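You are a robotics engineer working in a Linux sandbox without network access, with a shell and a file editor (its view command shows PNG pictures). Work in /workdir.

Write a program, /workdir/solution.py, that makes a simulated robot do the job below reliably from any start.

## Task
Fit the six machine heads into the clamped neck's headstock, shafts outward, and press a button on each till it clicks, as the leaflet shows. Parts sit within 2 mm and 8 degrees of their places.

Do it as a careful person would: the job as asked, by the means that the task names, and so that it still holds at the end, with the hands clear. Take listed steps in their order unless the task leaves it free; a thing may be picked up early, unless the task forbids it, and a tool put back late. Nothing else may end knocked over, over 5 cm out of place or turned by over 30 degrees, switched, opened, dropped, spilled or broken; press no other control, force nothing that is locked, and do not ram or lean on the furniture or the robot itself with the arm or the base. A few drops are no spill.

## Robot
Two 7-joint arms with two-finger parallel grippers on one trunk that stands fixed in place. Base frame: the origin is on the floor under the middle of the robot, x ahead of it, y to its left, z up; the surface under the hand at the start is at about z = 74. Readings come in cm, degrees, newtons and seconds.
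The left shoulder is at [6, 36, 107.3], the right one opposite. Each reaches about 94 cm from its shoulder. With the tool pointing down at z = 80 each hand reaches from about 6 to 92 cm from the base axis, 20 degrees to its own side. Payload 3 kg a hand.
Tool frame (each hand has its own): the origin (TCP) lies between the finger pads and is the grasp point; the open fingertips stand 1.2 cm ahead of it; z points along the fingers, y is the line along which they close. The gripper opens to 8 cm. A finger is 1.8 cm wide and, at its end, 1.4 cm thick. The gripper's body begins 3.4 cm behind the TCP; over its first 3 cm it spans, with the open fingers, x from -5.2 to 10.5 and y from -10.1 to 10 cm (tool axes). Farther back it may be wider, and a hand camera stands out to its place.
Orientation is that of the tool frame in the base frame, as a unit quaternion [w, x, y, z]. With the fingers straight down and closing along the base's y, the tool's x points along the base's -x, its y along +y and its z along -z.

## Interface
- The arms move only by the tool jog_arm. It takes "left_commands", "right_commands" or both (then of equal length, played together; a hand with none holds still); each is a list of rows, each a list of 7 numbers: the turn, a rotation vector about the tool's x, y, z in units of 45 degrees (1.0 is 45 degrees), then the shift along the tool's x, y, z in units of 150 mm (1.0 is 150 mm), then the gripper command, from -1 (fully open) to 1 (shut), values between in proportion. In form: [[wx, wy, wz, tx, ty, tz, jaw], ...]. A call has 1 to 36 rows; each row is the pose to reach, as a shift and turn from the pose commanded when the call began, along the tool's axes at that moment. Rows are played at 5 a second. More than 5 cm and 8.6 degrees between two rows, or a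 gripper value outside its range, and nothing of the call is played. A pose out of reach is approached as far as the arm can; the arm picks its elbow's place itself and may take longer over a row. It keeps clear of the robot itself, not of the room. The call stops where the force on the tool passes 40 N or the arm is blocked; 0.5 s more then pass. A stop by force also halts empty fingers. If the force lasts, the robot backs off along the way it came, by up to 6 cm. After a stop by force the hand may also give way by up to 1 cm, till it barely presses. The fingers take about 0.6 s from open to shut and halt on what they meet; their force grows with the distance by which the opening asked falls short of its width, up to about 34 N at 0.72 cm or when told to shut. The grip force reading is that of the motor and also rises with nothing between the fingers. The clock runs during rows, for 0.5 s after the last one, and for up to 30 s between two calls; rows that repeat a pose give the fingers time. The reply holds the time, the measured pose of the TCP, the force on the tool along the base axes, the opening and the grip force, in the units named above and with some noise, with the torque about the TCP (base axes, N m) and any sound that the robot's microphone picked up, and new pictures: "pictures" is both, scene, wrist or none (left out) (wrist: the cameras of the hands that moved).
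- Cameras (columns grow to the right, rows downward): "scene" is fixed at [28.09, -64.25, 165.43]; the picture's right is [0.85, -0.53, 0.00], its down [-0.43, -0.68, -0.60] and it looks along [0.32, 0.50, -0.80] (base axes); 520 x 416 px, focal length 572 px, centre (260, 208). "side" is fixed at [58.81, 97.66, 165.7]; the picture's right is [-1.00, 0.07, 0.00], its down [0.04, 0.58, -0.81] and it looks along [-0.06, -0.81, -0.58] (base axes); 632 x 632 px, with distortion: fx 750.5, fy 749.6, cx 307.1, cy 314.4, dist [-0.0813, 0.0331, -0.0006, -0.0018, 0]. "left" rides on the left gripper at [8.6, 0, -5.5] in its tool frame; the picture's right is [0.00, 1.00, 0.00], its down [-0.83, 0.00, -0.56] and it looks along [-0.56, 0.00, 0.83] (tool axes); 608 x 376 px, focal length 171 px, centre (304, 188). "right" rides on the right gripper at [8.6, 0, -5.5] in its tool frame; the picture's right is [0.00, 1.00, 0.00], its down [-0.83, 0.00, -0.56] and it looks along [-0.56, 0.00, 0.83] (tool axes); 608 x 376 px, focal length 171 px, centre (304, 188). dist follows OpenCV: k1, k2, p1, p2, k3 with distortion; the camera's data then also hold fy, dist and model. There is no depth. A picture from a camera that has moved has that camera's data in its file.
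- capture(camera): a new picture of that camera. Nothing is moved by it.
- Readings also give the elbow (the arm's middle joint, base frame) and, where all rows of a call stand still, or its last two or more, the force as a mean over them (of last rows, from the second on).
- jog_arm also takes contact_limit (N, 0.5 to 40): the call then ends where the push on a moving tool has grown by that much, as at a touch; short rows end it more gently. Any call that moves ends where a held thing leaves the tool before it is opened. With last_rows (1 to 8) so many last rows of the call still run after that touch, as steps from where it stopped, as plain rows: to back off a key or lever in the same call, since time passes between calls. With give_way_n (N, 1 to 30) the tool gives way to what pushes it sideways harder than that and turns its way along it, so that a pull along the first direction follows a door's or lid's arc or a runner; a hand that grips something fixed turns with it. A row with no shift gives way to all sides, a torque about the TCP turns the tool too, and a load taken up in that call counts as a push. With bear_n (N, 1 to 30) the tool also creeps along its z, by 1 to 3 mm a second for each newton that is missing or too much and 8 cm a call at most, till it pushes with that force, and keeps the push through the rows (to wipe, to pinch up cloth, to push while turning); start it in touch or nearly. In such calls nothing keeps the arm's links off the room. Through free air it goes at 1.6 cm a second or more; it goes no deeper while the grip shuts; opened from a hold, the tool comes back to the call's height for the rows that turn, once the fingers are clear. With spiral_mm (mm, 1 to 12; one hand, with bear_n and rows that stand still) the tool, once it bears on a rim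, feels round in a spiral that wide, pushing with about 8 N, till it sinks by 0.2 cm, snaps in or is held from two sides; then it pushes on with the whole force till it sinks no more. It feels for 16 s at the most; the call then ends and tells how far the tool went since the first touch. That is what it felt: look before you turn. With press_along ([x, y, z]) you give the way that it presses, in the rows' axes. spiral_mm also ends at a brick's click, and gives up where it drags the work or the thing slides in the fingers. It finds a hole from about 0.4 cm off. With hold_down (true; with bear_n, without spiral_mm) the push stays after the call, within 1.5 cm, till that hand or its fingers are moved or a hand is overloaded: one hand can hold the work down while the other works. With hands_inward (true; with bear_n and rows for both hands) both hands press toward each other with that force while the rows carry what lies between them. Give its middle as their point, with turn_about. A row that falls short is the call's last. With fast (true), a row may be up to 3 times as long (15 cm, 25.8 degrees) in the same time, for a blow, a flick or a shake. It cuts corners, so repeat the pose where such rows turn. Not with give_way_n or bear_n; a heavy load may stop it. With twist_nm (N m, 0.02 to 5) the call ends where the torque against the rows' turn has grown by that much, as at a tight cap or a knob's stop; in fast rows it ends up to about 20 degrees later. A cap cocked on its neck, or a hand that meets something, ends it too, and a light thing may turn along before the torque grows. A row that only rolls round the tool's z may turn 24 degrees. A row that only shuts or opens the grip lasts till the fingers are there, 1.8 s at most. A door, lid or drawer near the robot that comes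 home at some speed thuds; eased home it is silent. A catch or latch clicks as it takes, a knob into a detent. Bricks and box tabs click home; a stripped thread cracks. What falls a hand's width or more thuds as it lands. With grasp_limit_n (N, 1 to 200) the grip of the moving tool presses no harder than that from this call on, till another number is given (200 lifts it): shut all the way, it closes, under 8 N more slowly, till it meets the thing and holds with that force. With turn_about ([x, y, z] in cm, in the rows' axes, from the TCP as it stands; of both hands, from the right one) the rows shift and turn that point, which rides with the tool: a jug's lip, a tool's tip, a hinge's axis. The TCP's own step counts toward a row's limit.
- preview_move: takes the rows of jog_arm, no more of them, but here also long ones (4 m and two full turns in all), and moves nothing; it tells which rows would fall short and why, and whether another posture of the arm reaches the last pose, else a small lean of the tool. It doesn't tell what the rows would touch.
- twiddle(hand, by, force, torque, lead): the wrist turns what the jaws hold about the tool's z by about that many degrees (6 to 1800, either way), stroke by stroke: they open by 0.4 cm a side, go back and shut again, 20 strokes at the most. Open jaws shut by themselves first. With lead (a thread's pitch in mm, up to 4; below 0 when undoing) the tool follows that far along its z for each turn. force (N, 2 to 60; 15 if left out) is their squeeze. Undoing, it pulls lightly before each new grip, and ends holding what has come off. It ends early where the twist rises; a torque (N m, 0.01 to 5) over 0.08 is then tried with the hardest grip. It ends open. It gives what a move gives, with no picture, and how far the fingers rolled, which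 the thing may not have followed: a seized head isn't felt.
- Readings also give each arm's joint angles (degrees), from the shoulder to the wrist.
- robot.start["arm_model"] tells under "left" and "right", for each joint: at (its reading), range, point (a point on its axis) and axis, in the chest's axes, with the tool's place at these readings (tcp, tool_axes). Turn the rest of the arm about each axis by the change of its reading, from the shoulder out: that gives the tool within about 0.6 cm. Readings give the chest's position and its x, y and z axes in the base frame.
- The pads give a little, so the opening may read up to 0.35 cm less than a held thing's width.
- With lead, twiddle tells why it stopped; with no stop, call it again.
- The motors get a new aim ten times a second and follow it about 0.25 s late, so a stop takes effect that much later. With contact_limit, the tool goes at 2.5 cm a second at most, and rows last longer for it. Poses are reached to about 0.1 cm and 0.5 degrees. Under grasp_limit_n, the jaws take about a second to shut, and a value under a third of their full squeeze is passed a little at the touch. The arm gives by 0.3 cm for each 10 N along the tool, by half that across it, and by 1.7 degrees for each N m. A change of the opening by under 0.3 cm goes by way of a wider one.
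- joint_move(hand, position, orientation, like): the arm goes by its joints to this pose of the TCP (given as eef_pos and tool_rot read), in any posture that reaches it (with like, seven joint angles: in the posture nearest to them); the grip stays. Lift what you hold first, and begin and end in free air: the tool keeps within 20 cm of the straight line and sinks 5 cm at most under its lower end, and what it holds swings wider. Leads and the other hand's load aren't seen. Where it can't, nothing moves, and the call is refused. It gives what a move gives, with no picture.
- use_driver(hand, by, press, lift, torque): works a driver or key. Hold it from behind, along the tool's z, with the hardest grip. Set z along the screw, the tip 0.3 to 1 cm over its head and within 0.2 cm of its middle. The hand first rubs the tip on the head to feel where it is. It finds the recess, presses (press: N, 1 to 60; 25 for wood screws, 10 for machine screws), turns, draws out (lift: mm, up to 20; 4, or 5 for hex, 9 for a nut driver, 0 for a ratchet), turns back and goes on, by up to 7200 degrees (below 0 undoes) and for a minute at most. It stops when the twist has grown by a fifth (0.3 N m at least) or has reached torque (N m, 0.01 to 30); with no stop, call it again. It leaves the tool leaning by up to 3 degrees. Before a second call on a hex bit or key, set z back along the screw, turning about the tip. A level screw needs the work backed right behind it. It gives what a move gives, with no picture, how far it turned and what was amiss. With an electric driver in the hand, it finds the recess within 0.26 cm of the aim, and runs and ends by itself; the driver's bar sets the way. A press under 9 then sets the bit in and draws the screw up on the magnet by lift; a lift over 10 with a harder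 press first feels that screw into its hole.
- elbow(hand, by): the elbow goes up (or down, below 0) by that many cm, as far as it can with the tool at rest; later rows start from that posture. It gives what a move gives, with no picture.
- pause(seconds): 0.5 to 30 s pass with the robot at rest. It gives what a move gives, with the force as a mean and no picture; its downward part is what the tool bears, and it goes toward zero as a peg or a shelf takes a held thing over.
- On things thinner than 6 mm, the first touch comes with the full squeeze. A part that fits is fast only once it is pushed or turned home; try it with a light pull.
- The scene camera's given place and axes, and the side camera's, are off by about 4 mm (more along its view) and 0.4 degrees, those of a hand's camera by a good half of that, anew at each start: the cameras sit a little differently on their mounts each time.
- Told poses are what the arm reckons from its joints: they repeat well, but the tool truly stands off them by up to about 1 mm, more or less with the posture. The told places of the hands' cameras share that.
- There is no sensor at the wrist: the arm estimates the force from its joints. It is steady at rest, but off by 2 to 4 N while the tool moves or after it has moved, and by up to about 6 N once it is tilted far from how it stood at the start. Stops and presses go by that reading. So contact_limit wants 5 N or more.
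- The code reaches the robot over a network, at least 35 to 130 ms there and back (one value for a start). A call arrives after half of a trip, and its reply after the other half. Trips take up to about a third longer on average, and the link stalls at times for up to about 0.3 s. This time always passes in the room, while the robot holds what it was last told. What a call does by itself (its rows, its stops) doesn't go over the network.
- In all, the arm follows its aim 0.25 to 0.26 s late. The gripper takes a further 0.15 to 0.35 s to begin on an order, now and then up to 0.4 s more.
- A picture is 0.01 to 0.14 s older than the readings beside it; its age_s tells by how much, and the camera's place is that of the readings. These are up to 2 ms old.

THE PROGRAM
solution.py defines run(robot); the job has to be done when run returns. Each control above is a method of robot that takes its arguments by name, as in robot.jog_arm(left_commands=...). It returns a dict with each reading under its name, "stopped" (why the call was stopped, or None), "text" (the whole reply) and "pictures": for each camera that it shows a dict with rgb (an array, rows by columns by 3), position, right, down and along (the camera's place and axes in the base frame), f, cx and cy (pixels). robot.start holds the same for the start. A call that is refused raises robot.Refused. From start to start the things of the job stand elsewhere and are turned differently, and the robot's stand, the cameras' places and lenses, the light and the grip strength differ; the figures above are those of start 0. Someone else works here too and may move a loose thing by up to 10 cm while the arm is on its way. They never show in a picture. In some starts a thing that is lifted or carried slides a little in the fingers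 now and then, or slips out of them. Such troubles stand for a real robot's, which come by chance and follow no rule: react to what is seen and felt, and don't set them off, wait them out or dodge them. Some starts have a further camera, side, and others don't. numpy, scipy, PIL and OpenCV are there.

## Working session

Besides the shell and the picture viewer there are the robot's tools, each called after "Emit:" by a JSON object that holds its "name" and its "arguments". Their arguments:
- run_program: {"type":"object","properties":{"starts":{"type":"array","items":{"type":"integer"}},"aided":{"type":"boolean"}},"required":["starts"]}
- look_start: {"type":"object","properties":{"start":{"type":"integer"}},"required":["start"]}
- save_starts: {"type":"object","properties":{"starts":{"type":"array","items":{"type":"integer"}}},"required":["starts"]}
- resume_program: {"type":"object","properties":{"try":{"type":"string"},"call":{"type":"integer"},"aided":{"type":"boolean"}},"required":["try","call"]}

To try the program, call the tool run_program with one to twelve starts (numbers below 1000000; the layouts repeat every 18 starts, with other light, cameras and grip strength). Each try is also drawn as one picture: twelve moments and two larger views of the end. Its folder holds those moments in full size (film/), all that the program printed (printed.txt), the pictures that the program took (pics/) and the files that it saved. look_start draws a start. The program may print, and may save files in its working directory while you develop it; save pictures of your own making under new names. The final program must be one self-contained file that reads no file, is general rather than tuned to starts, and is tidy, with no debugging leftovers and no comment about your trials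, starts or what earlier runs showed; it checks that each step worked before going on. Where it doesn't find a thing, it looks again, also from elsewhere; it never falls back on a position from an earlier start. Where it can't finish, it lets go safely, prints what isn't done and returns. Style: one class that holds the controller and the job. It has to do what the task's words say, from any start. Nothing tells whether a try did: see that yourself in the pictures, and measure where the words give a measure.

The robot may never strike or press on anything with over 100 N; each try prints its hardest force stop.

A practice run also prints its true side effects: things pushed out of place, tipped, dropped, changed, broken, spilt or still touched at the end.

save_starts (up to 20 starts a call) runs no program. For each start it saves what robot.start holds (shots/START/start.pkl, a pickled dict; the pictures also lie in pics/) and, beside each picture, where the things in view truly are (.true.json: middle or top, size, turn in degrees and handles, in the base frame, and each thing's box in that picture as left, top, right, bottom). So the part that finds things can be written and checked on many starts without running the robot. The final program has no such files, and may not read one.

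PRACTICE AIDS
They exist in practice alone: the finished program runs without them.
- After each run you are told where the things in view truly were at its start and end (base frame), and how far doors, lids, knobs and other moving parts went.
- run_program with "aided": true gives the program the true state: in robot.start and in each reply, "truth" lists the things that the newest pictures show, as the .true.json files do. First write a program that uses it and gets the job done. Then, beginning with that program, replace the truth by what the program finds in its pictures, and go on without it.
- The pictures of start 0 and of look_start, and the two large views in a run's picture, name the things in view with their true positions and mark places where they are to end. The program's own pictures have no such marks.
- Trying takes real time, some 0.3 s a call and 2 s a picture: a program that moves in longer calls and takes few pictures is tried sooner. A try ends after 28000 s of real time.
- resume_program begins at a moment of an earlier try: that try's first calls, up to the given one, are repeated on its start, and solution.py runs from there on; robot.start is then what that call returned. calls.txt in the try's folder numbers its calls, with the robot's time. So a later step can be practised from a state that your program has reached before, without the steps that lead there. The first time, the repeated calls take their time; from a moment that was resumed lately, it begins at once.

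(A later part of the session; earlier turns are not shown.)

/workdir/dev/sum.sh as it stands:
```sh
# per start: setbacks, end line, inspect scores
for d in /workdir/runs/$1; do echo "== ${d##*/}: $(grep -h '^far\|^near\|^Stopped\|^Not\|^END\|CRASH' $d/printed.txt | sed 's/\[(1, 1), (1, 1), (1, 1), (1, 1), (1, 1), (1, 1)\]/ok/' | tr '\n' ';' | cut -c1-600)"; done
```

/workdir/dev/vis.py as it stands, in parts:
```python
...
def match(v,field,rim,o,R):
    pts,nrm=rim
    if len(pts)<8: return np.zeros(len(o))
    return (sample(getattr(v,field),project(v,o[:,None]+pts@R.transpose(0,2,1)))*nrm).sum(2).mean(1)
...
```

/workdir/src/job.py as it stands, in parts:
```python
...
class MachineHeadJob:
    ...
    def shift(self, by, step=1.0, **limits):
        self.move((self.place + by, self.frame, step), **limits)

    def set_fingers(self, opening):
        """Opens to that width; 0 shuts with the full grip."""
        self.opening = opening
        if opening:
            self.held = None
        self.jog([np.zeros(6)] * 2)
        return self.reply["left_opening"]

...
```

Emit:
{"name": "run_program", "arguments": {"starts": [35,37,38,39,40,41,42,43,44,45,46,47]}}

```text
start 35: the program ran to its end; ended at 522 s after 311 calls; force stops 0; side effects: none; picture: runs/031_start35/film.png
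truly, at the start (base frame, cm): machine head middle [50.8, 19.5, 76.6], turned -122.0 degrees; machine head middle [48.1, 15.0, 76.6], turned -122.0 degrees; machine head middle [45.4, 10.6, 76.6], turned -122.0 degrees; machine head middle [56.6, 15.9, 76.6], turned -122.0 degrees; machine head middle [53.9, 11.5, 76.6], turned -122.0 degrees; machine head middle [51.2, 7.0, 76.6], turned -122.0 degrees; tuning button middle [65.6, 12.0, 76.3], turned -94.0 degrees; tuning button middle [65.2, 6.8, 76.3], turned -94.0 degrees; tuning button middle [64.9, 1.6, 76.3], turned -94.0 degrees; tuning button middle [70.8, 11.6, 76.3], turned -94.0 degrees; tuning button middle [70.4, 6.4, 76.3], turned -94.0 degrees; tuning button middle [70.1, 1.2, 76.3], turned -94.0 degrees; leaflet middle [89.0, -5.9, 87.3], turned -90.0 degrees; grooved walnut block middle [67.8, 6.6, 74.9], turned -94.0 degrees; drilled walnut block middle [51.0, 13.2, 75.6], turned -122.0 degrees
truly, at the end (base frame, cm): machine head middle [63.9, -8.0, 79.6], turned -90.0 degrees; machine head middle [63.9, -12.0, 79.6], turned -89.0 degrees; machine head middle [63.9, -16.0, 79.6], turned -89.0 degrees; machine head middle [57.5, -8.0, 79.6], turned 90.0 degrees; machine head middle [57.5, -12.0, 79.6], turned 91.0 degrees; machine head middle [57.5, -16.0, 79.6], turned 90.0 degrees; tuning button middle [66.4, -16.0, 80.9], turned 91.0 degrees; tuning button middle [66.4, -11.9, 80.9], turned 91.0 degrees; tuning button middle [66.4, -8.0, 80.9], turned 90.0 degrees; tuning button middle [55.0, -16.0, 80.9], turned 90.0 degrees; tuning button middle [55.0, -12.0, 80.9], turned 91.0 degrees; tuning button middle [55.0, -8.0, 80.9], turned 90.0 degrees; drilled walnut block middle [51.0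, 13.2, 75.6], turned -122.0 degrees; grooved walnut block middle [67.8, 6.6, 74.9], turned -94.0 degrees

start 37: the program ran to its end; ended at 559 s after 335 calls; force stops 0; side effects: none; picture: runs/031_start37/film.png
truly, at the start (base frame, cm): machine head middle [49.6, 30.6, 76.6], turned -106.0 degrees; machine head middle [48.1, 25.6, 76.6], turned -106.0 degrees; machine head middle [46.7, 20.6, 76.6], turned -106.0 degrees; machine head middle [56.1, 28.7, 76.6], turned -106.0 degrees; machine head middle [54.6, 23.7, 76.6], turned -106.0 degrees; machine head middle [53.2, 18.7, 76.6], turned -106.0 degrees; tuning button middle [66.4, 30.3, 76.3], turned -100.0 degrees; tuning button middle [65.6, 25.2, 76.3], turned -100.0 degrees; tuning button middle [64.7, 20.1, 76.3], turned -100.0 degrees; tuning button middle [71.6, 29.5, 76.3], turned -100.0 degrees; tuning button middle [70.7, 24.3, 76.3], turned -100.0 degrees; tuning button middle [69.8, 19.2, 76.3], turned -100.0 degrees; drilled walnut block middle [51.5, 24.6, 75.6], turned -106.0 degrees; grooved walnut block middle [68.1, 24.8, 74.9], turned -100.0 degrees
truly, at the end (base frame, cm): machine head middle [68.9, 7.0, 79.6], turned -91.0 degrees; machine head middle [68.9, -1.0, 79.6], turned -90.0 degrees; machine head middle [68.9, 3.0, 79.6], turned -91.0 degrees; machine head middle [62.5, 7.1, 79.6], turned 89.0 degrees; machine head middle [62.5, -1.0, 79.6], turned 91.0 degrees; machine head middle [62.5, 3.0, 79.6], turned 91.0 degrees; tuning button middle [71.4, 6.9, 80.9], turned 89.0 degrees; tuning button middle [71.4, -1.0, 80.9], turned 90.0 degrees; tuning button middle [71.4, 3.0, 80.9], turned 89.0 degrees; tuning button middle [60.0,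 7.1, 80.9], turned 89.0 degrees; tuning button middle [60.0, -1.0, 80.9], turned 91.0 degrees; tuning button middle [60.0, 2.9, 80.9], turned 91.0 degrees; drilled walnut block middle [51.5, 24.6, 75.6], turned -106.0 degrees; grooved walnut block middle [68.1, 24.8, 74.9], turned -99.0 degrees

start 38: the program ran to its end; ended at 595 s after 339 calls; force stops 0; side effects: none; picture: runs/031_start38/film.png
truly, at the start (base frame, cm): machine head middle [49.6, 14.0, 76.6], turned -115.0 degrees; machine head middle [47.4, 9.3, 76.6], turned -115.0 degrees; machine head middle [45.2, 4.6, 76.6], turned -115.0 degrees; machine head middle [55.7, 11.2, 76.6], turned -115.0 degrees; machine head middle [53.6, 6.5, 76.6], turned -115.0 degrees; machine head middle [51.4, 1.7, 76.6], turned -115.0 degrees; tuning button middle [67.4, 19.1, 76.3], turned -96.0 degrees; tuning button middle [66.9, 13.9, 76.3], turned -96.0 degrees; tuning button middle [66.3, 8.7, 76.3], turned -96.0 degrees; tuning button middle [72.5, 18.6, 76.3], turned -96.0 degrees; tuning button middle [72.0, 13.4, 76.3], turned -96.0 degrees; tuning button middle [71.5, 8.2, 76.3], turned -96.0 degrees; drilled walnut block middle [50.6, 7.9, 75.6], turned -115.0 degrees; grooved walnut block middle [69.4, 13.6, 74.9], turned -96.0 degrees
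truly, at the end (base frame, cm): machine head middle [63.9, -16.0, 79.6], turned -90.0 degrees; machine head middle [63.9, -12.0, 79.6], turned -89.0 degrees; machine head middle [63.9, -8.0, 79.6], turned -90.0 degrees; machine head middle [57.5, -16.0, 79.6], turned 91.0 degrees; machine head middle [57.5, -12.0, 79.6], turned 89.0 degrees; machine head middle [57.5, -8.0, 79.6], turned 90.0 degrees; tuning button middle [66.4, -16.0, 80.9], turned 90.0 degrees; tuning button middle [66.4, -11.9, 80.9], turned 91.0 degrees; tuning button middle [66.4, -8.0, 80.9], turned 90.0 degrees; tuning button middle [55.0, -16.1, 80.9], turned 91.0 degrees; tuning button middle [55.0, -12.0, 80.9], turned 89.0 degrees; tuning button middle [55.0, -8.0, 80.9], turned 90.0 degrees; drilled walnut block middle [50.6, 7.9, 75.6], turned -115.0 degrees; grooved walnut block middle [69.5, 13.6, 74.9], turned -96.0 degrees

start 39: the program ran to its end; ended at 560 s after 330 calls; force stops 0; side effects: none; picture: runs/031_start39/film.png
truly, at the start (base frame, cm): machine head middle [42.3, 17.3, 76.6], turned -65.0 degrees; machine head middle [44.5, 12.6, 76.6], turned -65.0 degrees; machine head middle [46.7, 7.9, 76.6], turned -65.0 degrees; machine head middle [48.4, 20.2, 76.6], turned -65.0 degrees; machine head middle [50.7, 15.5, 76.6], turned -65.0 degrees; machine head middle [52.9, 10.8, 76.6], turned -65.0 degrees; tuning button middle [64.4, 20.4, 76.3], turned -105.0 degrees; tuning button middle [63.1, 15.4, 76.3], turned -105.0 degrees; tuning button middle [61.8, 10.3, 76.3], turned -105.0 degrees; tuning button middle [69.4, 19.1, 76.3], turned -105.0 degrees; tuning button middle [68.1, 14.0, 76.3], turned -105.0 degrees; tuning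 button middle [66.8, 9.0, 76.3], turned -105.0 degrees; drilled walnut block middle [47.7, 14.1, 75.6], turned -65.0 degrees; grooved walnut block middle [65.6, 14.7, 74.9], turned -105.0 degrees
truly, at the end (base frame, cm): machine head middle [68.9, -11.0, 79.6], turned -90.0 degrees; machine head middle [68.9, -7.0, 79.6], turned -89.0 degrees; machine head middle [62.5, -7.0, 79.6], turned 90.0 degrees; machine head middle [68.9, -3.0, 79.6], turned -89.0 degrees; machine head middle [62.5, -11.0, 79.6], turned 90.0 degrees; machine head middle [62.5, -3.0, 79.6], turned 91.0 degrees; tuning button middle [71.4, -11.0, 80.9], turned 90.0 degrees; tuning button middle [71.4, -6.9, 80.9], turned 91.0 degrees; tuning button middle [71.4, -2.9, 80.9], turned 91.0 degrees; tuning button middle [60.0, -11.0, 80.9], turned 90.0 degrees; tuning button middle [60.0, -7.0, 80.9], turned 90.0 degrees; tuning button middle [60.0, -3.1, 80.9], turned 91.0 degrees; drilled walnut block middle [47.7, 14.1, 75.6], turned -65.0 degrees; grooved walnut block middle [65.6, 14.7, 74.9], turned -105.0 degrees

start 40: the program ran to its end; ended at 530 s after 313 calls; force stops 0; side effects: none; picture: runs/031_start40/film.png
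truly, at the start (base frame, cm): machine head middle [48.9, 14.6, 76.6], turned -110.0 degrees; machine head middle [47.1, 9.8, 76.6], turned -110.0 degrees; machine head middle [45.3, 4.9, 76.6], turned -110.0 degrees; machine head middle [55.3, 12.3, 76.6], turned -110.0 degrees; machine head middle [53.5, 7.4, 76.6], turned -110.0 degrees; machine head middle [51.6, 2.5, 76.6], turned -110.0 degrees; tuning button middle [72.6, 22.9, 76.3], turned -92.0 degrees; tuning button middle [72.5, 17.7, 76.3], turned -92.0 degrees; tuning button middle [72.3, 12.5, 76.3], turned -92.0 degrees; tuning button middle [77.8, 22.7, 76.3], turned -92.0 degrees; tuning button middle [77.7, 17.5, 76.3], turned -92.0 degrees; tuning button middle [77.5, 12.3, 76.3], turned -92.0 degrees; drilled walnut block middle [50.3, 8.5, 75.6], turned -110.0 degrees
truly, at the end (base frame, cm): machine head middle [68.9, -6.0, 79.6], turned -90.0 degrees; machine head middle [68.9, -2.0, 79.6], turned -90.0 degrees; machine head middle [68.9, 2.0, 79.6], turned -90.0 degrees; machine head middle [62.5, -6.0, 79.6], turned 89.0 degrees; machine head middle [62.5, -2.0, 79.6], turned 91.0 degrees; machine head middle [62.5, 2.0, 79.6], turned 90.0 degrees; tuning button middle [71.4, -6.0, 80.9], turned 90.0 degrees; tuning button middle [71.4, -2.0, 80.9], turned 90.0 degrees; tuning button middle [71.4, 2.0, 80.9], turned 90.0 degrees; tuning button middle [60.0, -6.0, 80.9], turned 89.0 degrees; tuning button middle [60.0, -2.1, 80.9], turned 91.0 degrees; tuning button middle [60.0, 2.0, 80.9], turned 90.0 degrees; drilled walnut block middle [50.4, 8.6, 75.6], turned -111.0 degrees; grooved walnut block middle [75.1, 17.6, 74.9], turned -92.0 degrees

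start 41: the program ran to its end; ended at 554 s after 328 calls; force stops 0; side effects: none; picture: runs/031_start41/film.png
truly, at the start (base frame, cm): machine head middle [48.9, 14.4, 76.6], turned -94.0 degrees; machine head middle [48.5, 9.2, 76.6], turned -94.0 degrees; machine head middle [48.2, 4.0, 76.6], turned -94.0 degrees; machine head middle [55.6, 14.0, 76.6], turned -94.0 degrees; machine head middle [55.3, 8.8, 76.6], turned -94.0 degrees; machine head middle [55.0, 3.6, 76.6], turned -94.0 degrees; tuning button middle [75.0, 23.1, 76.3], turned -100.0 degrees; tuning button middle [74.0, 18.0, 76.3], turned -100.0 degrees; tuning button middle [73.1, 12.9, 76.3], turned -100.0 degrees; tuning button middle [80.1, 22.1, 76.3], turned -100.0 degrees; tuning button middle [79.2, 17.0, 76.3], turned -100.0 degrees; tuning button middle [78.2, 11.9, 76.3], turned -100.0 degrees
truly, at the end (base frame, cm): machine head middle [68.9, -6.0, 79.6], turned -90.0 degrees; machine head middle [68.9, -2.0, 79.6], turned -89.0 degrees; machine head middle [68.9, 2.0, 79.6], turned -90.0 degrees; machine head middle [62.5, -6.0, 79.6], turned 90.0 degrees; machine head middle [62.5, -2.0, 79.6], turned 89.0 degrees; machine head middle [62.5, 2.0, 79.6], turned 90.0 degrees; tuning button middle [71.4, -6.0, 80.9], turned 90.0 degrees; tuning button middle [71.4, -1.9, 80.9], turned 91.0 degrees; tuning button middle [71.4, 2.0, 80.9], turned 90.0 degrees; tuning button middle [60.0, -6.0, 80.9], turned 90.0 degrees; tuning button middle [60.0, -1.9, 80.9], turned 89.0 degrees; tuning button middle [60.0, 2.0, 80.9], turned 90.0 degrees; drilled walnut block middle [52.0, 9.0, 75.6], turned -94.0 degrees; grooved walnut block middle [76.7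, 17.5, 74.9], turned -100.0 degrees

start 42: the program ran to its end; ended at 601 s after 359 calls; force stops 0; side effects: none; picture: runs/031_start42/film.png
truly, at the start (base frame, cm): machine head middle [48.1, 12.4, 76.6], turned -64.0 degrees; machine head middle [50.4, 7.8, 76.6], turned -64.0 degrees; machine head middle [52.7, 3.1, 76.6], turned -64.0 degrees; machine head middle [54.2, 15.5, 76.6], turned -64.0 degrees; machine head middle [56.5, 10.8, 76.6], turned -64.0 degrees; machine head middle [58.8, 6.1, 76.6], turned -64.0 degrees; tuning button middle [75.2, 13.0, 76.3], turned -121.0 degrees; tuning button middle [72.5, 8.6, 76.3], turned -121.0 degrees; tuning button middle [69.8, 4.1, 76.3], turned -121.0 degrees; tuning button middle [79.6, 10.3, 76.3], turned -121.0 degrees; tuning button middle [76.9, 5.9, 76.3], turned -121.0 degrees; tuning button middle [74.2, 1.4, 76.3], turned -121.0 degrees; leaflet middle [88.9, -26.3, 87.3], turned -85.0 degrees; drilled walnut block middle [53.6, 9.3, 75.6], turned -64.0 degrees
truly, at the end (base frame, cm): machine head middle [63.9, -21.0, 79.6], turned -90.0 degrees; machine head middle [63.9, -13.0, 79.6], turned -90.0 degrees; machine head middle [57.5, -17.0, 79.6], turned 91.0 degrees; machine head middle [63.9, -17.0, 79.6], turned -91.0 degrees; machine head middle [57.5, -21.0, 79.6], turned 90.0 degrees; machine head middle [57.5, -13.0, 79.6], turned 90.0 degrees; tuning button middle [66.4, -13.0, 80.9], turned 90.0 degrees; tuning button middle [66.4, -17.1, 80.9], turned 89.0 degrees; tuning button middle [66.4, -21.0, 80.9], turned 90.0 degrees; tuning button middle [55.0, -13.0, 80.9], turned 90.0 degrees; tuning button middle [55.0, -17.1, 80.9], turned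 91.0 degrees; tuning button middle [55.0, -21.0, 80.9], turned 90.0 degrees; drilled walnut block middle [53.6, 9.3, 75.6], turned -64.0 degrees; grooved walnut block middle [74.7, 7.3, 74.9], turned -121.0 degrees

start 43: the program ran to its end; ended at 547 s after 320 calls; force stops 0; side effects: none; picture: runs/031_start43/film.png
truly, at the start (base frame, cm): machine head middle [46.4, 21.3, 76.6], turned -94.0 degrees; machine head middle [46.0, 16.1, 76.6], turned -94.0 degrees; machine head middle [45.6, 10.9, 76.6], turned -94.0 degrees; machine head middle [53.2, 20.8, 76.6], turned -94.0 degrees; machine head middle [52.8, 15.6, 76.6], turned -94.0 degrees; machine head middle [52.4, 10.4, 76.6], turned -94.0 degrees; tuning button middle [66.3, 13.1, 76.3], turned -74.0 degrees; tuning button middle [67.7, 8.1, 76.3], turned -74.0 degrees; tuning button middle [69.1, 3.1, 76.3], turned -74.0 degrees; tuning button middle [71.3, 14.6, 76.3], turned -74.0 degrees; tuning button middle [72.7, 9.6, 76.3], turned -74.0 degrees; tuning button middle [74.1, 4.6, 76.3], turned -74.0 degrees; drilled walnut block middle [49.5, 15.8, 75.6], turned -94.0 degrees; leaflet middle [90.3, -12.6, 87.3], turned -88.0 degrees
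truly, at the end (base frame, cm): machine head middle [63.9, -11.0, 79.6], turned -89.0 degrees; machine head middle [63.9, -7.0, 79.6], turned -90.0 degrees; machine head middle [63.9, -3.0, 79.6], turned -89.0 degrees; machine head middle [57.5, -11.0, 79.6], turned 89.0 degrees; machine head middle [57.5, -7.0, 79.6], turned 90.0 degrees; machine head middle [57.5, -3.0, 79.6], turned 90.0 degrees; tuning button middle [66.4, -11.0, 80.9], turned 91.0 degrees; tuning button middle [66.4, -7.0, 80.9], turned 90.0 degrees; tuning button middle [55.0, -10.9, 80.9], turned 89.0 degrees; tuning button middle [66.4, -2.9, 80.9], turned 91.0 degrees; tuning button middle [55.0, -7.0, 80.9], turned 90.0 degrees; tuning button middle [55.0, -3.0, 80.9], turned 90.0 degrees; drilled walnut block middle [49.5, 15.9, 75.6], turned -94.0 degrees; grooved walnut block middle [70.2, 8.8, 74.9], turned -74.0 degrees

start 44: the program ran to its end; ended at 702 s after 400 calls; force stops 1, the hardest at 40 N; side effects: none; picture: runs/031_start44/film.png
truly, at the start (base frame, cm): machine head middle [46.3, 20.5, 76.6], turned -84.0 degrees; machine head middle [46.8, 15.3, 76.6], turned -84.0 degrees; machine head middle [47.4, 10.1, 76.6], turned -84.0 degrees; machine head middle [53.0, 21.2, 76.6], turned -84.0 degrees; machine head middle [53.6, 16.1, 76.6], turned -84.0 degrees; machine head middle [54.2, 10.9, 76.6], turned -84.0 degrees; tuning button middle [72.6, 27.3, 76.3], turned -118.0 degrees; tuning button middle [70.2, 22.7, 76.3], turned -118.0 degrees; tuning button middle [67.8, 18.1, 76.3], turned -118.0 degrees; tuning button middle [77.3, 24.9, 76.3], turned -118.0 degrees; tuning button middle [74.8, 20.3, 76.3], turned -118.0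 degrees; tuning button middle [72.4, 15.7, 76.3], turned -118.0 degrees; drilled walnut block middle [50.3, 15.7, 75.6], turned -84.0 degrees; grooved walnut block middle [72.5, 21.5, 74.9], turned -118.0 degrees
truly, at the end (base frame, cm): machine head middle [68.9, -6.0, 79.6], turned -90.0 degrees; machine head middle [68.9, -2.0, 79.6], turned -89.0 degrees; machine head middle [68.9, 2.0, 79.6], turned -90.0 degrees; machine head middle [62.5, -6.0, 79.6], turned 90.0 degrees; machine head middle [62.5, -2.0, 79.6], turned 91.0 degrees; machine head middle [62.5, 2.0, 79.6], turned 90.0 degrees; tuning button middle [71.4, -1.9, 80.9], turned 91.0 degrees; tuning button middle [60.0, 2.0, 80.9], turned 90.0 degrees; tuning button middle [71.4, -6.0, 80.9], turned 90.0 degrees; tuning button middle [60.0, -2.1, 80.9], turned 91.0 degrees; tuning button middle [60.0, -6.0, 80.9], turned 90.0 degrees; tuning button middle [71.4, 2.0, 80.9], turned 90.0 degrees; drilled walnut block middle [50.3, 15.7, 75.6], turned -84.0 degrees; grooved walnut block middle [72.5, 21.3, 74.9], turned -124.0 degrees

start 45: the program ran to its end; ended at 519 s after 302 calls; force stops 0; side effects: none; picture: runs/031_start45/film.png
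truly, at the start (base frame, cm): machine head middle [57.5, 18.8, 76.6], turned -119.0 degrees; machine head middle [55.0, 14.3, 76.6], turned -119.0 degrees; machine head middle [52.4, 9.7, 76.6], turned -119.0 degrees; machine head middle [63.5, 15.5, 76.6], turned -119.0 degrees; machine head middle [60.9, 10.9, 76.6], turned -119.0 degrees; machine head middle [58.4, 6.4, 76.6], turned -119.0 degrees; tuning button middle [77.9, 24.6, 76.3], turned -101.0 degrees; tuning button middle [76.9, 19.5, 76.3], turned -101.0 degrees; tuning button middle [75.9, 14.4, 76.3], turned -101.0 degrees; tuning button middle [83.0, 23.6, 76.3], turned -101.0 degrees; tuning button middle [82.0, 18.5, 76.3], turned -101.0 degrees; tuning button middle [81.0, 13.4, 76.3], turned -101.0 degrees; drilled walnut block middle [58.0, 12.6, 75.6], turned -119.0 degrees
truly, at the end (base frame, cm): machine head middle [73.9, 2.0, 79.6], turned -90.0 degrees; machine head middle [73.9, -2.0, 79.6], turned -90.0 degrees; machine head middle [73.9, -6.0, 79.6], turned -90.0 degrees; machine head middle [67.5, 2.0, 79.6], turned 89.0 degrees; machine head middle [67.5, -2.0, 79.6], turned 91.0 degrees; machine head middle [67.5, -6.0, 79.6], turned 91.0 degrees; tuning button middle [76.4, -2.0, 80.9], turned 90.0 degrees; tuning button middle [76.4, -5.9, 80.9], turned 90.0 degrees; tuning button middle [76.4, 2.0, 80.9], turned 90.0 degrees; tuning button middle [65.0, -2.0, 80.9], turned 91.0 degrees; tuning button middle [65.0, -6.0, 80.9], turned 91.0 degrees; tuning button middle [65.0, 2.1, 80.9], turned 89.0 degrees; drilled walnut block middle [58.0, 12.6, 75.6], turned -119.0 degrees; grooved walnut block middle [79.3, 19.0, 74.9], turned -102.0 degrees

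start 46: the program ran to its end; ended at 699 s after 419 calls; force stops 0; side effects: none; picture: runs/031_start46/film.png
truly, at the start (base frame, cm): machine head middle [39.2, 19.2, 76.6], turned -63.0 degrees; machine head middle [41.6, 14.5, 76.6], turned -63.0 degrees; machine head middle [43.9, 9.9, 76.6], turned -63.0 degrees; machine head middle [45.3, 22.2, 76.6], turned -63.0 degrees; machine head middle [47.6, 17.6, 76.6], turned -63.0 degrees; machine head middle [50.0, 13.0, 76.6], turned -63.0 degrees; tuning button middle [72.8, 19.3, 76.3], turned -54.0 degrees; tuning button middle [75.9, 15.1, 76.3], turned -54.0 degrees; tuning button middle [78.9, 10.9, 76.3], turned -54.0 degrees; tuning button middle [77.1, 22.4, 76.3], turned -54.0 degrees; tuning button middle [80.1, 18.2, 76.3], turned -54.0 degrees; tuning button middle [83.1, 14.0, 76.3], turned -54.0 degrees
truly, at the end (base frame, cm): machine head middle [63.9, -11.0, 79.6], turned -91.0 degrees; machine head middle [63.9, -3.0, 79.6], turned -90.0 degrees; machine head middle [57.5, -7.0, 79.6], turned 91.0 degrees; machine head middle [63.9, -7.0, 79.6], turned -91.0 degrees; machine head middle [57.5, -11.0, 79.6], turned 91.0 degrees; machine head middle [57.5, -3.0, 79.6], turned 90.0 degrees; tuning button middle [66.4, -11.1, 80.9], turned 89.0 degrees; tuning button middle [66.4, -3.0, 80.9], turned 90.0 degrees; tuning button middle [55.0, -7.0, 80.9], turned 91.0 degrees; tuning button middle [66.4, -7.1, 80.9], turned 89.0 degrees; tuning button middle [55.0, -11.1, 80.9], turned 91.0 degrees; tuning button middle [55.0, -3.0, 80.9], turned 90.0 degrees; drilled walnut block middle [44.7, 16.1, 75.6], turned -63.0 degrees

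start 47: the program ran to its end; ended at 617 s after 362 calls; force stops 0; side effects: none; picture: runs/031_start47/film.png
truly, at the start (base frame, cm): machine head middle [53.9, 12.7, 76.6], turned -83.0 degrees; machine head middle [54.5, 7.6, 76.6], turned -83.0 degrees; machine head middle [55.1, 2.4, 76.6], turned -83.0 degrees; machine head middle [60.7, 13.5, 76.6], turned -83.0 degrees; machine head middle [61.3, 8.4, 76.6], turned -83.0 degrees; machine head middle [61.9, 3.2, 76.6], turned -83.0 degrees; tuning button middle [75.1, 16.6, 76.3], turned -59.0 degrees; tuning button middle [77.8, 12.1, 76.3], turned -59.0 degrees; tuning button middle [80.5, 7.7, 76.3], turned -59.0 degrees; tuning button middle [79.6, 19.3, 76.3], turned -59.0 degrees; tuning button middle [82.3, 14.8, 76.3], turned -59.0 degrees; tuning button middle [85.0, 10.4, 76.3], turned -59.0 degrees; drilled walnut block middle [58.0, 8.0, 75.6], turned -83.0 degrees; leaflet middle [91.8, -19.6, 87.3], turned -88.0 degrees
truly, at the end (base frame, cm): machine head middle [68.9, -16.0, 79.6], turned -90.0 degrees; machine head middle [68.9, -12.0, 79.6], turned -90.0 degrees; machine head middle [62.5, -16.0, 79.6], turned 90.0 degrees; machine head middle [68.9, -8.0, 79.6], turned -90.0 degrees; machine head middle [62.5, -12.0, 79.6], turned 90.0 degrees; machine head middle [62.5, -8.0, 79.6], turned 90.0 degrees; tuning button middle [71.4, -16.0, 80.9], turned 90.0 degrees; tuning button middle [71.4, -8.0, 80.9], turned 90.0 degrees; tuning button middle [60.0, -12.0, 80.9], turned 90.0 degrees; tuning button middle [71.4, -12.0, 80.9], turned 90.0 degrees; tuning button middle [60.0, -16.0, 80.9], turned 90.0 degrees; tuning button middle [60.0, -8.0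, 80.9], turned 90.0 degrees; drilled walnut block middle [58.0, 8.0, 75.6], turned -83.0 degrees; grooved walnut block middle [80.0, 13.4, 74.9], turned -58.0 degrees
```

```bash
cd /workdir; sh dev/sum.sh '031_*'; cat dev/full.sh dev/log.sh
```

```text
== 031_start35: END ok t 522.4 cpu 23;
== 031_start37: END ok t 559.3 cpu 26;
== 031_start38: END ok t 594.7 cpu 27;
== 031_start39: END ok t 560.1 cpu 26;
== 031_start40: END ok t 529.5 cpu 25;
== 031_start41: END ok t 553.6 cpu 26;
== 031_start42: END ok t 601.3 cpu 27;
== 031_start43: END ok t 546.9 cpu 24;
== 031_start44: far hole 2: the arm was stopped: stopped in row 1 (left hand): the force on the tool passed its limit at 40 N (the readings are from after the stop); the commanded pose is now the measured one;END ok t 702.4 cpu 36;
== 031_start45: END ok t 519.1 cpu 25;
== 031_start46: far hole 3: a pose is out of reach;END ok t 698.8 cpu 31;
== 031_start47: END ok t 616.9 cpu 27;
# joined log between two patterns: sh dev/full.sh run from to
grep -v '^$' /workdir/runs/$1/printed.txt | sed -n "/$2/,/$3/p" | awk '/^      (miss|true)/{printf " %s", $0; next}{printf "\n%s", $0}' | sed 's/  */ /g; s/array//g; s/left hand out of reach, approached as far as the arm can/OOR/' | cut -c1-${4:-230}
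# compact log: sh dev/log.sh run [pattern]
grep -v '^$' /workdir/runs/$1/printed.txt | grep -v '^  j\|^      miss\|LOOK' | grep -v '^      true' | cut -c1-190
```

View /workdir/runs/031_start44/film.png

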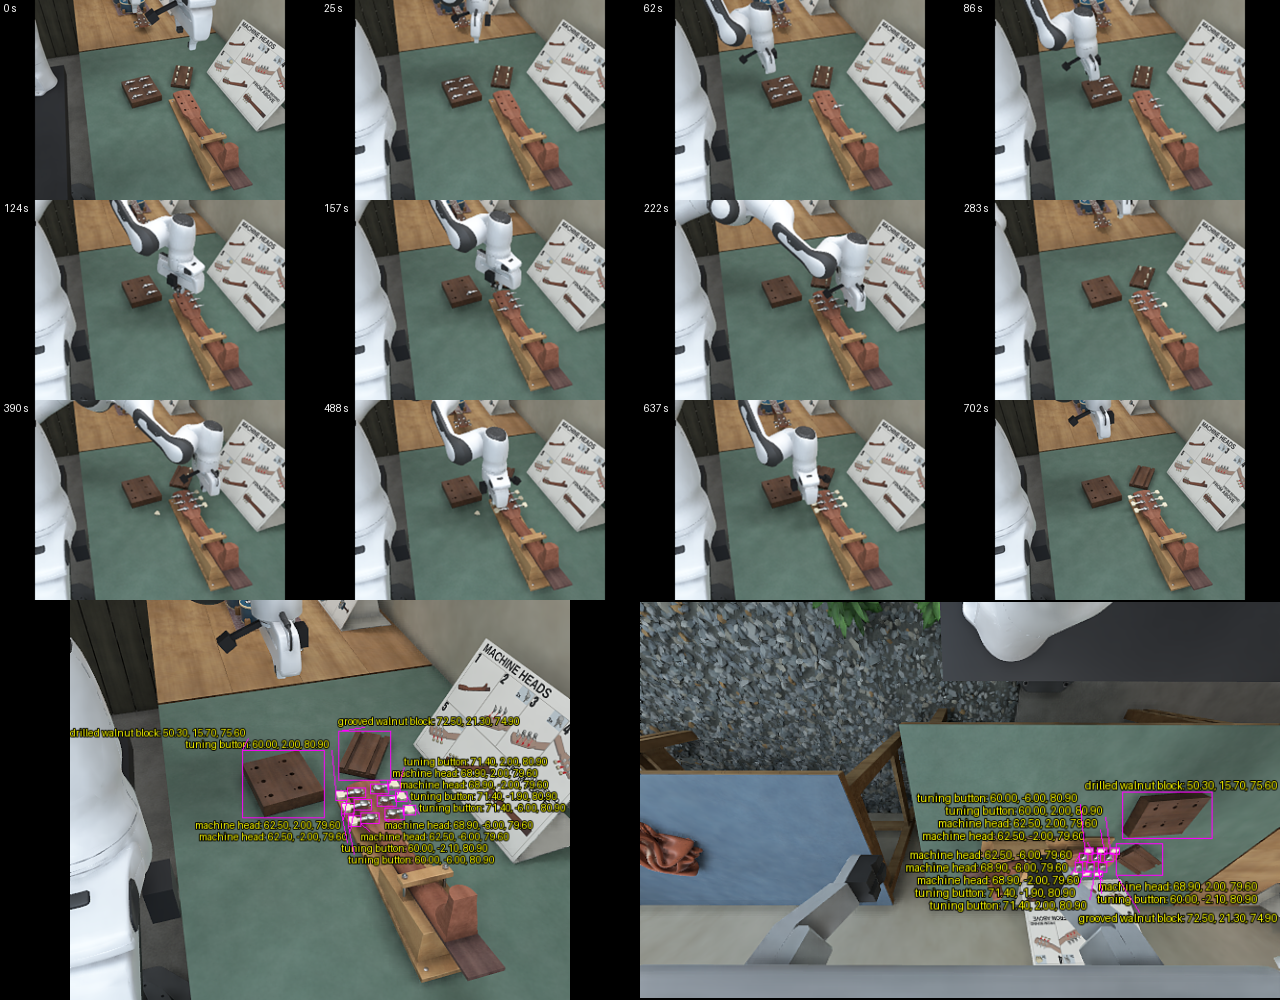

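```bash
cd /workdir && grep -v '^$' runs/031_start44/printed.txt | grep -n -B14 -A10 'the arm was stopped' | sed 's/  */ /g' | cut -c1-260; echo ==========; grep -v '^$' runs/031_start46/printed.txt | grep -B16 -A14 'a pose is out of reach' | sed 's/  */ /g' | cut -c1-260
```

```text
383- miss [-0.05 -0.06 -0. ]
384- LOOK v041_close_look call 147
385- FIT close_look<fetch 0.74 [ 0.06 -0.09 0. 0. 0. -1.07] 
386- FIT close_look<fetch 0.64 [-0.48 0.08 0. 0. 0. 1.43] 
387- FIT close_look<fetch 0.74 [ 0.06 -0.09 0. 0. 0. -1.07] 
388- FIT close_look<fetch 0.64 [-0.48 0.08 0. 0. 0. 1.43] 
389- FLIP [1.08, 0.95]
390- FITT close_look<fetch 0.74 [ 0.06 -0.09 0. 0. 0. -1.07] [-117.1 0. 0. ] 
391- FIT close_look<fetch 0.79 [-0. -0.02 0. 0. 0. -0.04] 
392- j148 t256 settle<pinch n4 [70.09 22.46 79.28] [-117.1 0.1 -0.1] F [-2.3 0.7 1.6] op 2.2 0.0 
393- miss [ 0.01 -0.02 0.04]
394- j149 t258 pinch<grasp n6 [70.14 22.51 77.36] [-117.1 0.1 0.1] F [-1.7 0.1 -0.3] op 2.2 0.2 
395- miss [0.06 0.03 0.02]
396- j150 t259 set_fingers<pinch n2 [70.09 22.53 77.4 ] [-117.1 0.2 0.4] F [-2. 0.3 1.3] op 0.8 27.7 stopped in row 1 (left hand): the force on the tool passed its limit at 40 N (the readings are from after the stop); the commanded pose is now the measured one
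397:far hole 2: the arm was stopped: stopped in row 1 (left hand): the force on the tool passed its limit at 40 N (the readings are from after the stop); the commanded pose is now the measured one
398- j151 t261 shift<attempt n6 [70.08 22.52 81.4 ] [-117.1 0.2 0.3] F [-0.1 2.5 -1.6] op 0.8 27.7 ['stops so far: 1, the hardest at 40 N']
399- miss [-0.01 -0.01 0. ]
400- j152 t267 travel<sightings n24 [ 65.52 25.32 101.19] [ 0.1 0.1 -0.2] F [-1.3 1.4 0.3] op 0.8 28.2 ['stops so far: 1, the hardest at 40 N']
401- miss [-0.06 0.07 -0. ]
402- LOOK v042_sightings call 153
403- j154 t269 travel<sightings n8 [ 65.68 14.7 101.14] [ 0.3 -0.5 -0.1] F [-1.5 0.6 0.2] op 0.8 27.9 ['stops so far: 1, the hardest at 40 N']
404- miss [ 0.06 -0.05 -0.05]
405- LOOK v043_sightings call 155
406-SIGHT [[62.1, 5.6, 75.5], [71.8, 15.4, 76.8], [73.6, 27.0, 76.3], [75.0, 19.8, 76.4], [77.7, 24.0, 76.9], [91.7, -20.2, 77.7]]
407- j156 t272 travel<sightings n9 [ 55.58 25.26 101.31] [0.3 0.3 0.1] F [-1.9 2.3 0.6] op 0.8 28.2 ['stops so far: 1, the hardest at 40 N']
==========
 miss [-0.06 -0.02 0.03]
 LOOK v057_close_look call 254
 j255 t406 close_look<fetch n4 [75.83 14.88 81.68] [-55.7 0.1 -0.2] F [-1.1 0.8 1.2] op 2.2 0.0 
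 miss [-0.02 0.04 -0.08]
 LOOK v058_close_look call 256
 FIT close_look<fetch 0.71 [0.3 0.04 0. 0. 0. 3.27] 
 FIT close_look<fetch 0.70 [-0.75 -0.06 0. 0. 0. 6.59] 
 FIT close_look<fetch 0.71 [0.3 0.04 0. 0. 0. 3.27] 
 FIT close_look<fetch 0.70 [-0.75 -0.06 0. 0. 0. 6.59] 
 FLIP [1.01, 1.06]
 FITT close_look<fetch 0.70 [-0.75 -0.06 0. 0. 0. 6.59] [-229. 0. 0.] 
 j257 t412 travel<close_look n30 [58.52 10.21 88.08] [-214.6 0. 0. ] F [-0.4 -0.3 1.1] op 2.2 0.2 
 j258 t414 travel<close_look n9 [62.44 9.77 88.19] [-227.9 -0.1 -1. ] F [-0.1 0.6 -0.8] op 2.2 0.0 ['left hand out of reach, approached as far as the arm can: row 4 (row 4: joint 3, 7 at its end (1 is at the shoulder); short by 2.2 cm and 1.0 degrees)']
 miss [-8.38 -0.17 4.43]
 j259 t415 travel<close_look n5 [64.45 9.59 87.19] [-227.4 -0.8 -1.6] F [-0.9 1.4 0.8] op 2.2 0.1 ['left hand out of reach, approached as far as the arm can: row 2 (row 2: joint 3, 7 at its end (1 is at the shoulder); short by 2.5 cm and 2.0 degrees)']
 miss [-6.37 -0.35 3.43]
far hole 3: a pose is out of reach
 j260 t416 shift<attempt n2 [64.44 9.65 88.14] [-227.4 -0.8 -1.6] F [-0.3 0.8 0.9] op 2.2 0.1 
 miss [-0.01 0.06 0.03]
 j261 t421 travel<sightings n24 [58.38 16.77 96.87] [-73. -0.3 -0.4] F [-0.4 0.3 0.1] op 2.2 0.1 
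 j262 t424 travel<sightings n13 [ 60.48 20.18 101.04] [ 0.1 0. -0.2] F [-0.5 -0.3 1.1] op 2.2 0.0 
 miss [ 0.05 0.02 -0.07]
 LOOK v059_sightings call 263
 j264 t427 travel<sightings n8 [ 60.42 9.63 101.11] [ 0.1 -0.1 -0. ] F [-0.4 -0.2 0.7] op 2.2 0.1 
 miss [-0.06 -0.03 0. ]
 LOOK v060_sightings call 265
SIGHT [[57.0, 0.3, 75.2], [75.9, 14.9, 76.7], [78.7, 10.8, 76.9], [79.7, 18.0, 77.1], [83.2, 13.5, 77.2]]
SURVEY button block [77.99 16.55 75.71] -56 [[75.2, 15.9], [79.1, 19.0], [78.0, 11.8], [82.5, 14.5]]
 j266 t431 travel<close_look n16 [70.2 10.82 83.73] [-55.8 0.3 -0. ] F [-1.3 0.1 0.7] op 2.2 0.1 
 miss [ 0. 0.02 -0.03]
 LOOK v061_close_look call 267
```

```bash
cd /workdir && cat > /tmp/flip.py <<'EOF'
import glob,re,numpy as np
R={'head':[], 'button':[]}
for f in sorted(glob.glob('/workdir/runs/0[23][19]_*/printed.txt')):
    if '/021_' in f: continue
    step=None
    for l in open(f):
        if l.startswith('STEP'): step='head' if 'fit_head' in l else 'button'
        m=re.match(r'\s*FLIP \[(.*), (.*)\]',l)
        if m: R[step].append((float(m[2])/float(m[1]),f.split('/')[-2],m[1],m[2]))
for k,v in R.items():
    v.sort(reverse=True); print(k,len(v),np.percentile([x[0] for x in v],[0,5,25,50,75,95,100]).round(2)); print([(round(x[0],2),)+x[1:] for x in v[:10]])
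EOF
python /tmp/flip.py; ls -d runs/030*; cat dev/exp5.py; cat dev/exp6.py; grep -v '^$' runs/031_start44/printed.txt | sed -n '407,440p' | sed 's/  */ /g' | cut -c1-200
```

```text
head 144 [0.45 0.52 0.57 0.6  0.63 0.68 0.73]
[(0.73, '031_start46', '0.84', '0.61'), (0.71, '031_start46', '0.83', '0.59'), (0.71, '031_start46', '0.85', '0.6'), (0.69, '031_start40', '0.86', '0.59'), (0.69, '031_start44', '1.05', '0.72'), (0.68, '031_start40', '0.95', '0.65'), (0.68, '031_start40', '0.97', '0.66'), (0.68, '031_start44', '1.05', '0.71'), (0.67, '031_start40', '0.95', '0.64'), (0.67, '031_start43', '0.88', '0.59')]
button 149 [0.76 0.81 0.86 0.88 0.91 1.   1.59]
[(1.59, '029_start28', '0.34', '0.54'), (1.42, '029_start29', '0.24', '0.34'), (1.33, '029_start29', '0.33', '0.44'), (1.05, '031_start46', '1.01', '1.06'), (1.02, '031_start46', '0.96', '0.98'), (1.02, '029_start27', '0.99', '1.01'), (1.0, '029_start27', '1.0', '1.0'), (1.0, '029_start27', '0.98', '0.98'), (1.0, '029_start27', '0.97', '0.97'), (0.97, '031_start46', '1.06', '1.03')]
runs/030_start28


def show(job, tag):
    r = job.reply
    print(tag, r['t'], job.place.round(2), angles(job.frame).round(1).tolist(), 'F', r['left_force'], r['left_wrist_torque'], 'op', r['left_opening'], r['left_finger_force'])
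    print('     ', [(t['centre'], t['yaw'], t['tilt'], t['foot_top_z']) for t in r.get('truth') or [] if 'grooved' in t['name'] or 'button' in t['name'] and t['centre'][1] > 5])
def run(robot):
    robot.start.setdefault('chest position', [0, 0, 107.3])
    job = MachineHeadJob(robot); job.opening = 0
    job.take(robot.capture(camera='left') | {k: v for k, v in robot.start.items() if k.startswith('left_') or k == 't'}); show(job, 'start')
    job.shift(1.5 * Z, 0.8); show(job, 'up')
    job.shift(3 * Z, 0.8); show(job, 'up'); robot.capture(camera='left')


def prime(robot, x, heads=6, buttons=0):
    robot.start.setdefault('chest position', [0, 0, 107.3])
    job = Dev(robot)
    job.centre, job.neck, job.mount = np.array(x[:3]), upright(x[3]), np.r_[x[4:7], np.radians(x[7:10])]
    job.seats = [SimpleNamespace(name=f"{'far' if hole[0] > 0 else 'near'} hole {k % 3 + 1}", origin=job.centre + job.neck @ hole,
                                 frame=job.neck @ upright(0 if hole[0] > 0 else 180), head=k < heads, threaded=k < buttons, button=k < buttons, setbacks=[])
                 for k, hole in enumerate(HOLES)]
    return job
def run(robot):
    job = prime(robot, NECKX, 6, 4); job.opening = 0
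    job.shift(2 * Z)
    for seat in job.seats:
        job.seat = seat
        place, frame = job.pressing_pose(seat)
        job.travel(place + seat.frame @ (1, 0, 1.2), frame, over=1.0)
        try:
            job.push_button(seat, FIRM_PUSH); print('RESULT felt', job.inspect_button(seat))
        except Setback as s: print('RESULT', s)
    print('\n' * 3000)
 j156 t272 travel<sightings n9 [ 55.58 25.26 101.31] [0.3 0.3 0.1] F [-1.9 2.3 0.6] op 0.8 28.2 ['stops so far: 1, the hardest at 40 N']
 miss [0. 0.04 0.12]
 LOOK v044_sightings call 157
 j158 t274 travel<sightings n8 [ 55.63 14.67 101.15] [-0. -0.1 0.3] F [-1.4 0.5 0.4] op 0.76 28.2 ['stops so far: 1, the hardest at 40 N']
 miss [ 0.01 -0.05 -0.04]
 LOOK v045_sightings call 159
SIGHT [[61.9, 5.7, 75.7], [72.0, 15.4, 76.8], [73.6, 26.9, 76.5], [75.3, 19.8, 76.4], [76.8, 23.8, 77.7], [90.2, -19.1, 77.5]]
 j160 t276 travel<sightings n9 [ 68.59 21.36 101.17] [ 0.3 0.1 -0.2] F [-1.4 1.9 0.2] op 0.76 27.9 ['stops so far: 1, the hardest at 40 N']
 miss [-0. 0.1 -0.02]
 LOOK v046_sightings call 161
 j162 t279 travel<sightings n10 [ 68.57 10.76 101.13] [ 0.3 0.1 -0.2] F [-0.7 1.2 0.4] op 0.72 27.8 ['stops so far: 1, the hardest at 40 N']
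 miss [-0.06 -0. -0.06]
 LOOK v047_sightings call 163
SIGHT [[62.1, 5.6, 75.4], [69.2, 5.6, 75.4], [71.8, 15.3, 76.7], [73.3, 26.9, 76.4], [74.9, 19.8, 76.5], [77.6, 23.9, 76.6], [91.7, -20.2, 77.7]]
 j164 t283 travel<sightings n13 [ 65.6 37.24 101.34] [ 0.2 -0.2 0.3] F [-1. 2.3 -0.8] op 0.72 27.7 ['stops so far: 1, the hardest at 40 N']
 miss [ 0.06 -0.01 0.15]
 LOOK v048_sightings call 165
 j166 t285 travel<sightings n8 [ 65.56 26.7 101.25] [-0.2 -0.1 -0.1] F [-0.8 0.8 -0.1] op 0.72 28.4 ['stops so far: 1, the hardest at 40 N']
 miss [-0.01 -0.05 0.06]
 LOOK v049_sightings call 167
SIGHT [[62.2, 5.6, 75.4], [69.4, 5.3, 75.1], [72.1, 15.2, 76.6], [73.4, 26.9, 76.9], [74.9, 19.8, 76.7], [77.8, 24.1, 76.9], [87.4, 21.3, 75.1], [89.9, -17.3, 79.3]]
 j168 t288 travel<sightings n11 [ 53.73 9.15 101.15] [ 0.3 0.1 -0.2] F [-1.4 0.6 0.2] op 0.72 28.4 ['stops so far: 1, the hardest at 40 N']
 miss [ 0.09 -0.06 -0.04]
 LOOK v050_sightings call 169
 j170 t290 travel<sightings n8 [ 53.71 -1.27 101.19] [ 0.5 -0. 0.1] F [-1.1 0.8 0.3] op 0.72 27.8 ['stops so far: 1, the hardest at 40 N']
 miss [ 0.03 0.02 -0. ]
 LOOK v051_sightings call 171
SIGHT [[71.9, 15.5, 76.6], [73.9, 27.2, 75.9], [75.1, 20.1, 76.5], [77.0, 23.7, 77.5], [83.4, 20.4, 77.7], [91.5, -19.8, 77.0]]
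SURVEY button block [72.61 21.43 75.79] -116 [[74.3, 28.0], [72.5, 16.3], [75.8, 20.8], [78.4, 24.9]]
 j172 t296 travel<close_look n24 [67.85 30.93 83.93] [-126. 0.1 -0.1] F [-3.2 2. -0.2] op 2.24 0.2 ['heard: thud', 'stops so far: 1, the hardest at 40 N']
 miss [ 0.01 -0.02 0.09]
 LOOK v052_close_look call 173
 j174 t298 close_look<fetch n4 [73.48 26.84 81.78] [-126. 0.1 -0.1] F [-0.6 0.9 1.4] op 2.24 0.0 ['stops so far: 1, the hardest at 40 N']
 miss [-0.02 0. -0.06]
```

```bash
cd /workdir && sed -n 145,156p runs/031_start44/calls.txt | cut -c1-300; for d in runs/030*; do echo $d; head -c 1500 $d/printed.txt; done
```

```text
145 252.2 s capture
146 253.7 s jog_arm
147 253.8 s capture
148 255.9 s jog_arm
149 257.7 s jog_arm
150 258.9 s jog_arm
151 261.3 s jog_arm
152 266.7 s jog_arm
153 266.8 s capture
154 269.1 s jog_arm
155 269.2 s capture
156 271.6 s jog_arm
runs/030_start28
start 457.8 [79.06 10.75 77.44] [-55.4, -0.3, 0.0] F [-0.4, 0.6, 1.6] [0.11, -0.07, 0.18] op 0.8 5.8
      [([78.9, 11.0, 76.4], -45.0, 89, [75.2, 77.5]), ([83.4, 13.7, 76.3], 13.0, 90, [75.2, 77.4]), ([78.6, 16.8, 74.9], -60.0, 0, [74.0, 75.8])]
up 459.0 [79.   10.77 78.9 ] [-55.3, -0.3, 0.0] F [-1.2, 0.0, -1.0] [0.25, -0.16, 0.12] op 0.79 5.0
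      [([78.8, 11.0, 77.8], -47.0, 89, [76.7, 78.9]), ([82.7, 14.6, 76.2], -59.0, 49, [74.7, 77.8]), ([78.4, 16.7, 74.9], -59.0, 0, [74.0, 75.8])]
up 460.5 [79.   10.74 81.9 ] [-55.3, -0.3, 0.0] F [-1.1, 0.8, -1.5] [0.01, -0.02, 0.02] op 0.79 5.0
      [([78.8, 11.0, 80.8], -48.0, 89, [79.7, 81.9]), ([82.7, 14.6, 76.2], -59.0, 49, [74.7, 77.8]), ([78.4, 16.7, 74.9], -59.0, 0, [74.0, 75.8])]
```

```bash
cd /workdir && grep -v '^$' runs/029_start29/printed.txt | grep -B5 -A6 'slipped' | sed 's/  */ /g' | cut -c1-240 | head -60
cat > dev/exp7.py <<'EOF'


def show(job, tag):
    r = job.reply
    print(tag, r['t'], job.place.round(2), 'F', r['left_force'], 'op', r['left_opening'], r['left_finger_force'], r['stopped'])
    print('     ', [(t['centre'], t['yaw']) for t in r.get('truth') or [] if 'grooved' in t['name']], [t['centre'] for t in r.get('truth') or [] if 'button' in t['name'] and t['centre'][1] > 5])
def run(robot):
    robot.start.setdefault('chest position', [0, 0, 107.3])
    job = MachineHeadJob(robot); job.opening = 2.2
    show(job, 'start')
    try: job.set_fingers(0)
    except Setback as s: print(s)
    show(job, 'shut')
    job.shift(1.5 * Z, 0.8); show(job, 'up')
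EOF
cat src/job.py dev/exp7.py > solution.py
```

```text
 j132 t219 shift<fetch n3 [75.21 16.31 78.89] [-59.6 -9. -0.3] F [0.3 0.1 0.8] op 0.77 27.0 
 miss [ 0.01 -0.02 -0.04]
 j133 t220 set_fingers<fetch n2 [75.22 16.3 78.88] [-59.6 -9. -0.3] F [0.6 0.1 0.5] op 0.77 26.5 
 j134 t225 travel<thread_button n22 [ 67.74 -15.92 88.21] [ 3.8 -8.3 -20. ] F [ 0. -1.1 1.1] op 0.0 27.4 stopped in row 19 (left hand): the held thing left the tool; the commanded pose is now the measured one ['heard: thud', 'stopped in row
 true travel []
far hole 1: the part slipped out of the fingers
 j135 t226 shift<attempt n2 [ 67.65 -15.68 88.27] [ 3.6 -8.2 -20.1] F [-0.1 -0.4 -0.7] op 0.0 27.3 
 miss [-0.09 0.24 0.01]
 j136 t229 travel<sightings n10 [ 62.67 -5.23 101.83] [ 0.8 -0. 0.3] F [-1. 0.9 1. ] op 2.21 0.1 
 miss [-0.01 -0.04 -0.01]
 LOOK v037_sightings call 137
 j138 t231 travel<sightings n8 [ 62.73 -15.65 101.92] [ 0.3 0.1 -0.3] F [-0.2 -0.9 0.1] op 2.21 0.1 
--
 j228 t395 settle<pinch n4 [78.03 11.68 79.34] [-58. -0.1 0.1] F [-0.3 0.1 -0.8] op 2.21 0.1 
 miss [ 0.02 -0.1 0.03]
 j229 t396 pinch<grasp n6 [78.05 11.8 77.39] [-58. -0.1 0.1] F [ 1.4 -0.4 -0.6] op 2.21 0.0 
 miss [ 0.04 0.02 -0.02]
 j230 t399 set_fingers<pinch n2 [78.05 11.81 77.39] [-58. -0.1 0.1] F [ 1.3 -0.8 -1.2] op 0.78 30.2 stopped in row 2 (left hand): the held thing left the tool; the commanded pose is now the measured one ['stopped in row 2 (left hand): the h
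far hole 3: the part slipped out of the fingers
 j231 t402 shift<attempt n6 [78.03 11.85 81.35] [-58. -0.1 0.1] F [0. 1.7 0.6] op 0.78 3.6 
 miss [-0.02 0.04 -0.04]
 j232 t406 travel<sightings n19 [ 68.52 16.99 101.25] [0.5 0.1 0.1] F [-0.1 -1.4 1.2] op 2.19 0.0 
 miss [ 0.01 -0.01 -0.01]
 LOOK v058_sightings call 233
 j234 t409 travel<sightings n10 [ 68.6 6.48 101.27] [0.5 0.1 0.1] F [-0.9 -0.6 1.4] op 2.19 0.1 
--
 j386 t720 shift<fetch n3 [84.94 10.2 79.16] [-59.6 -17.8 2.3] F [ 0.9 -0.6 1.3] op 0.78 12.3 
 miss [0.04 0.01 0.04]
 j387 t721 set_fingers<fetch n2 [84.94 10.19 79.16] [-59.6 -17.8 2.3] F [ 0.4 -0.4 1.7] op 0.78 12.2 
 j388 t723 travel<thread_button n31 [75.78 10.17 88.55] [-59.4 -18.1 2.5] F [-1.3 1.6 1.7] op 0.0 28.0 stopped in row 8 (left hand): the held thing left the tool; the commanded pose is now the measured one ['stopped in row 8 (left hand): th
 true travel []
near hole 3: the part slipped out of the fingers
 j389 t724 shift<attempt n2 [75.96 10.2 88.34] [-59.3 -17.9 2.4] F [-0.4 -0. 0.2] op 0.0 27.2 
 miss [ 0.18 0.03 -0.21]
 j390 t728 travel<sightings n18 [ 68.47 15.41 101.21] [0.3 0.2 0.2] F [0.4 0.1 0.9] op 2.21 0.0 
 miss [-0.05 0.04 -0.05]
 LOOK v094_sightings call 391
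 j392 t731 travel<sightings n10 [ 68.62 4.89 101.24] [ 0.5 -0.3 -0.5] F [0. 0.1 0.8] op 2.21 0.1 
```

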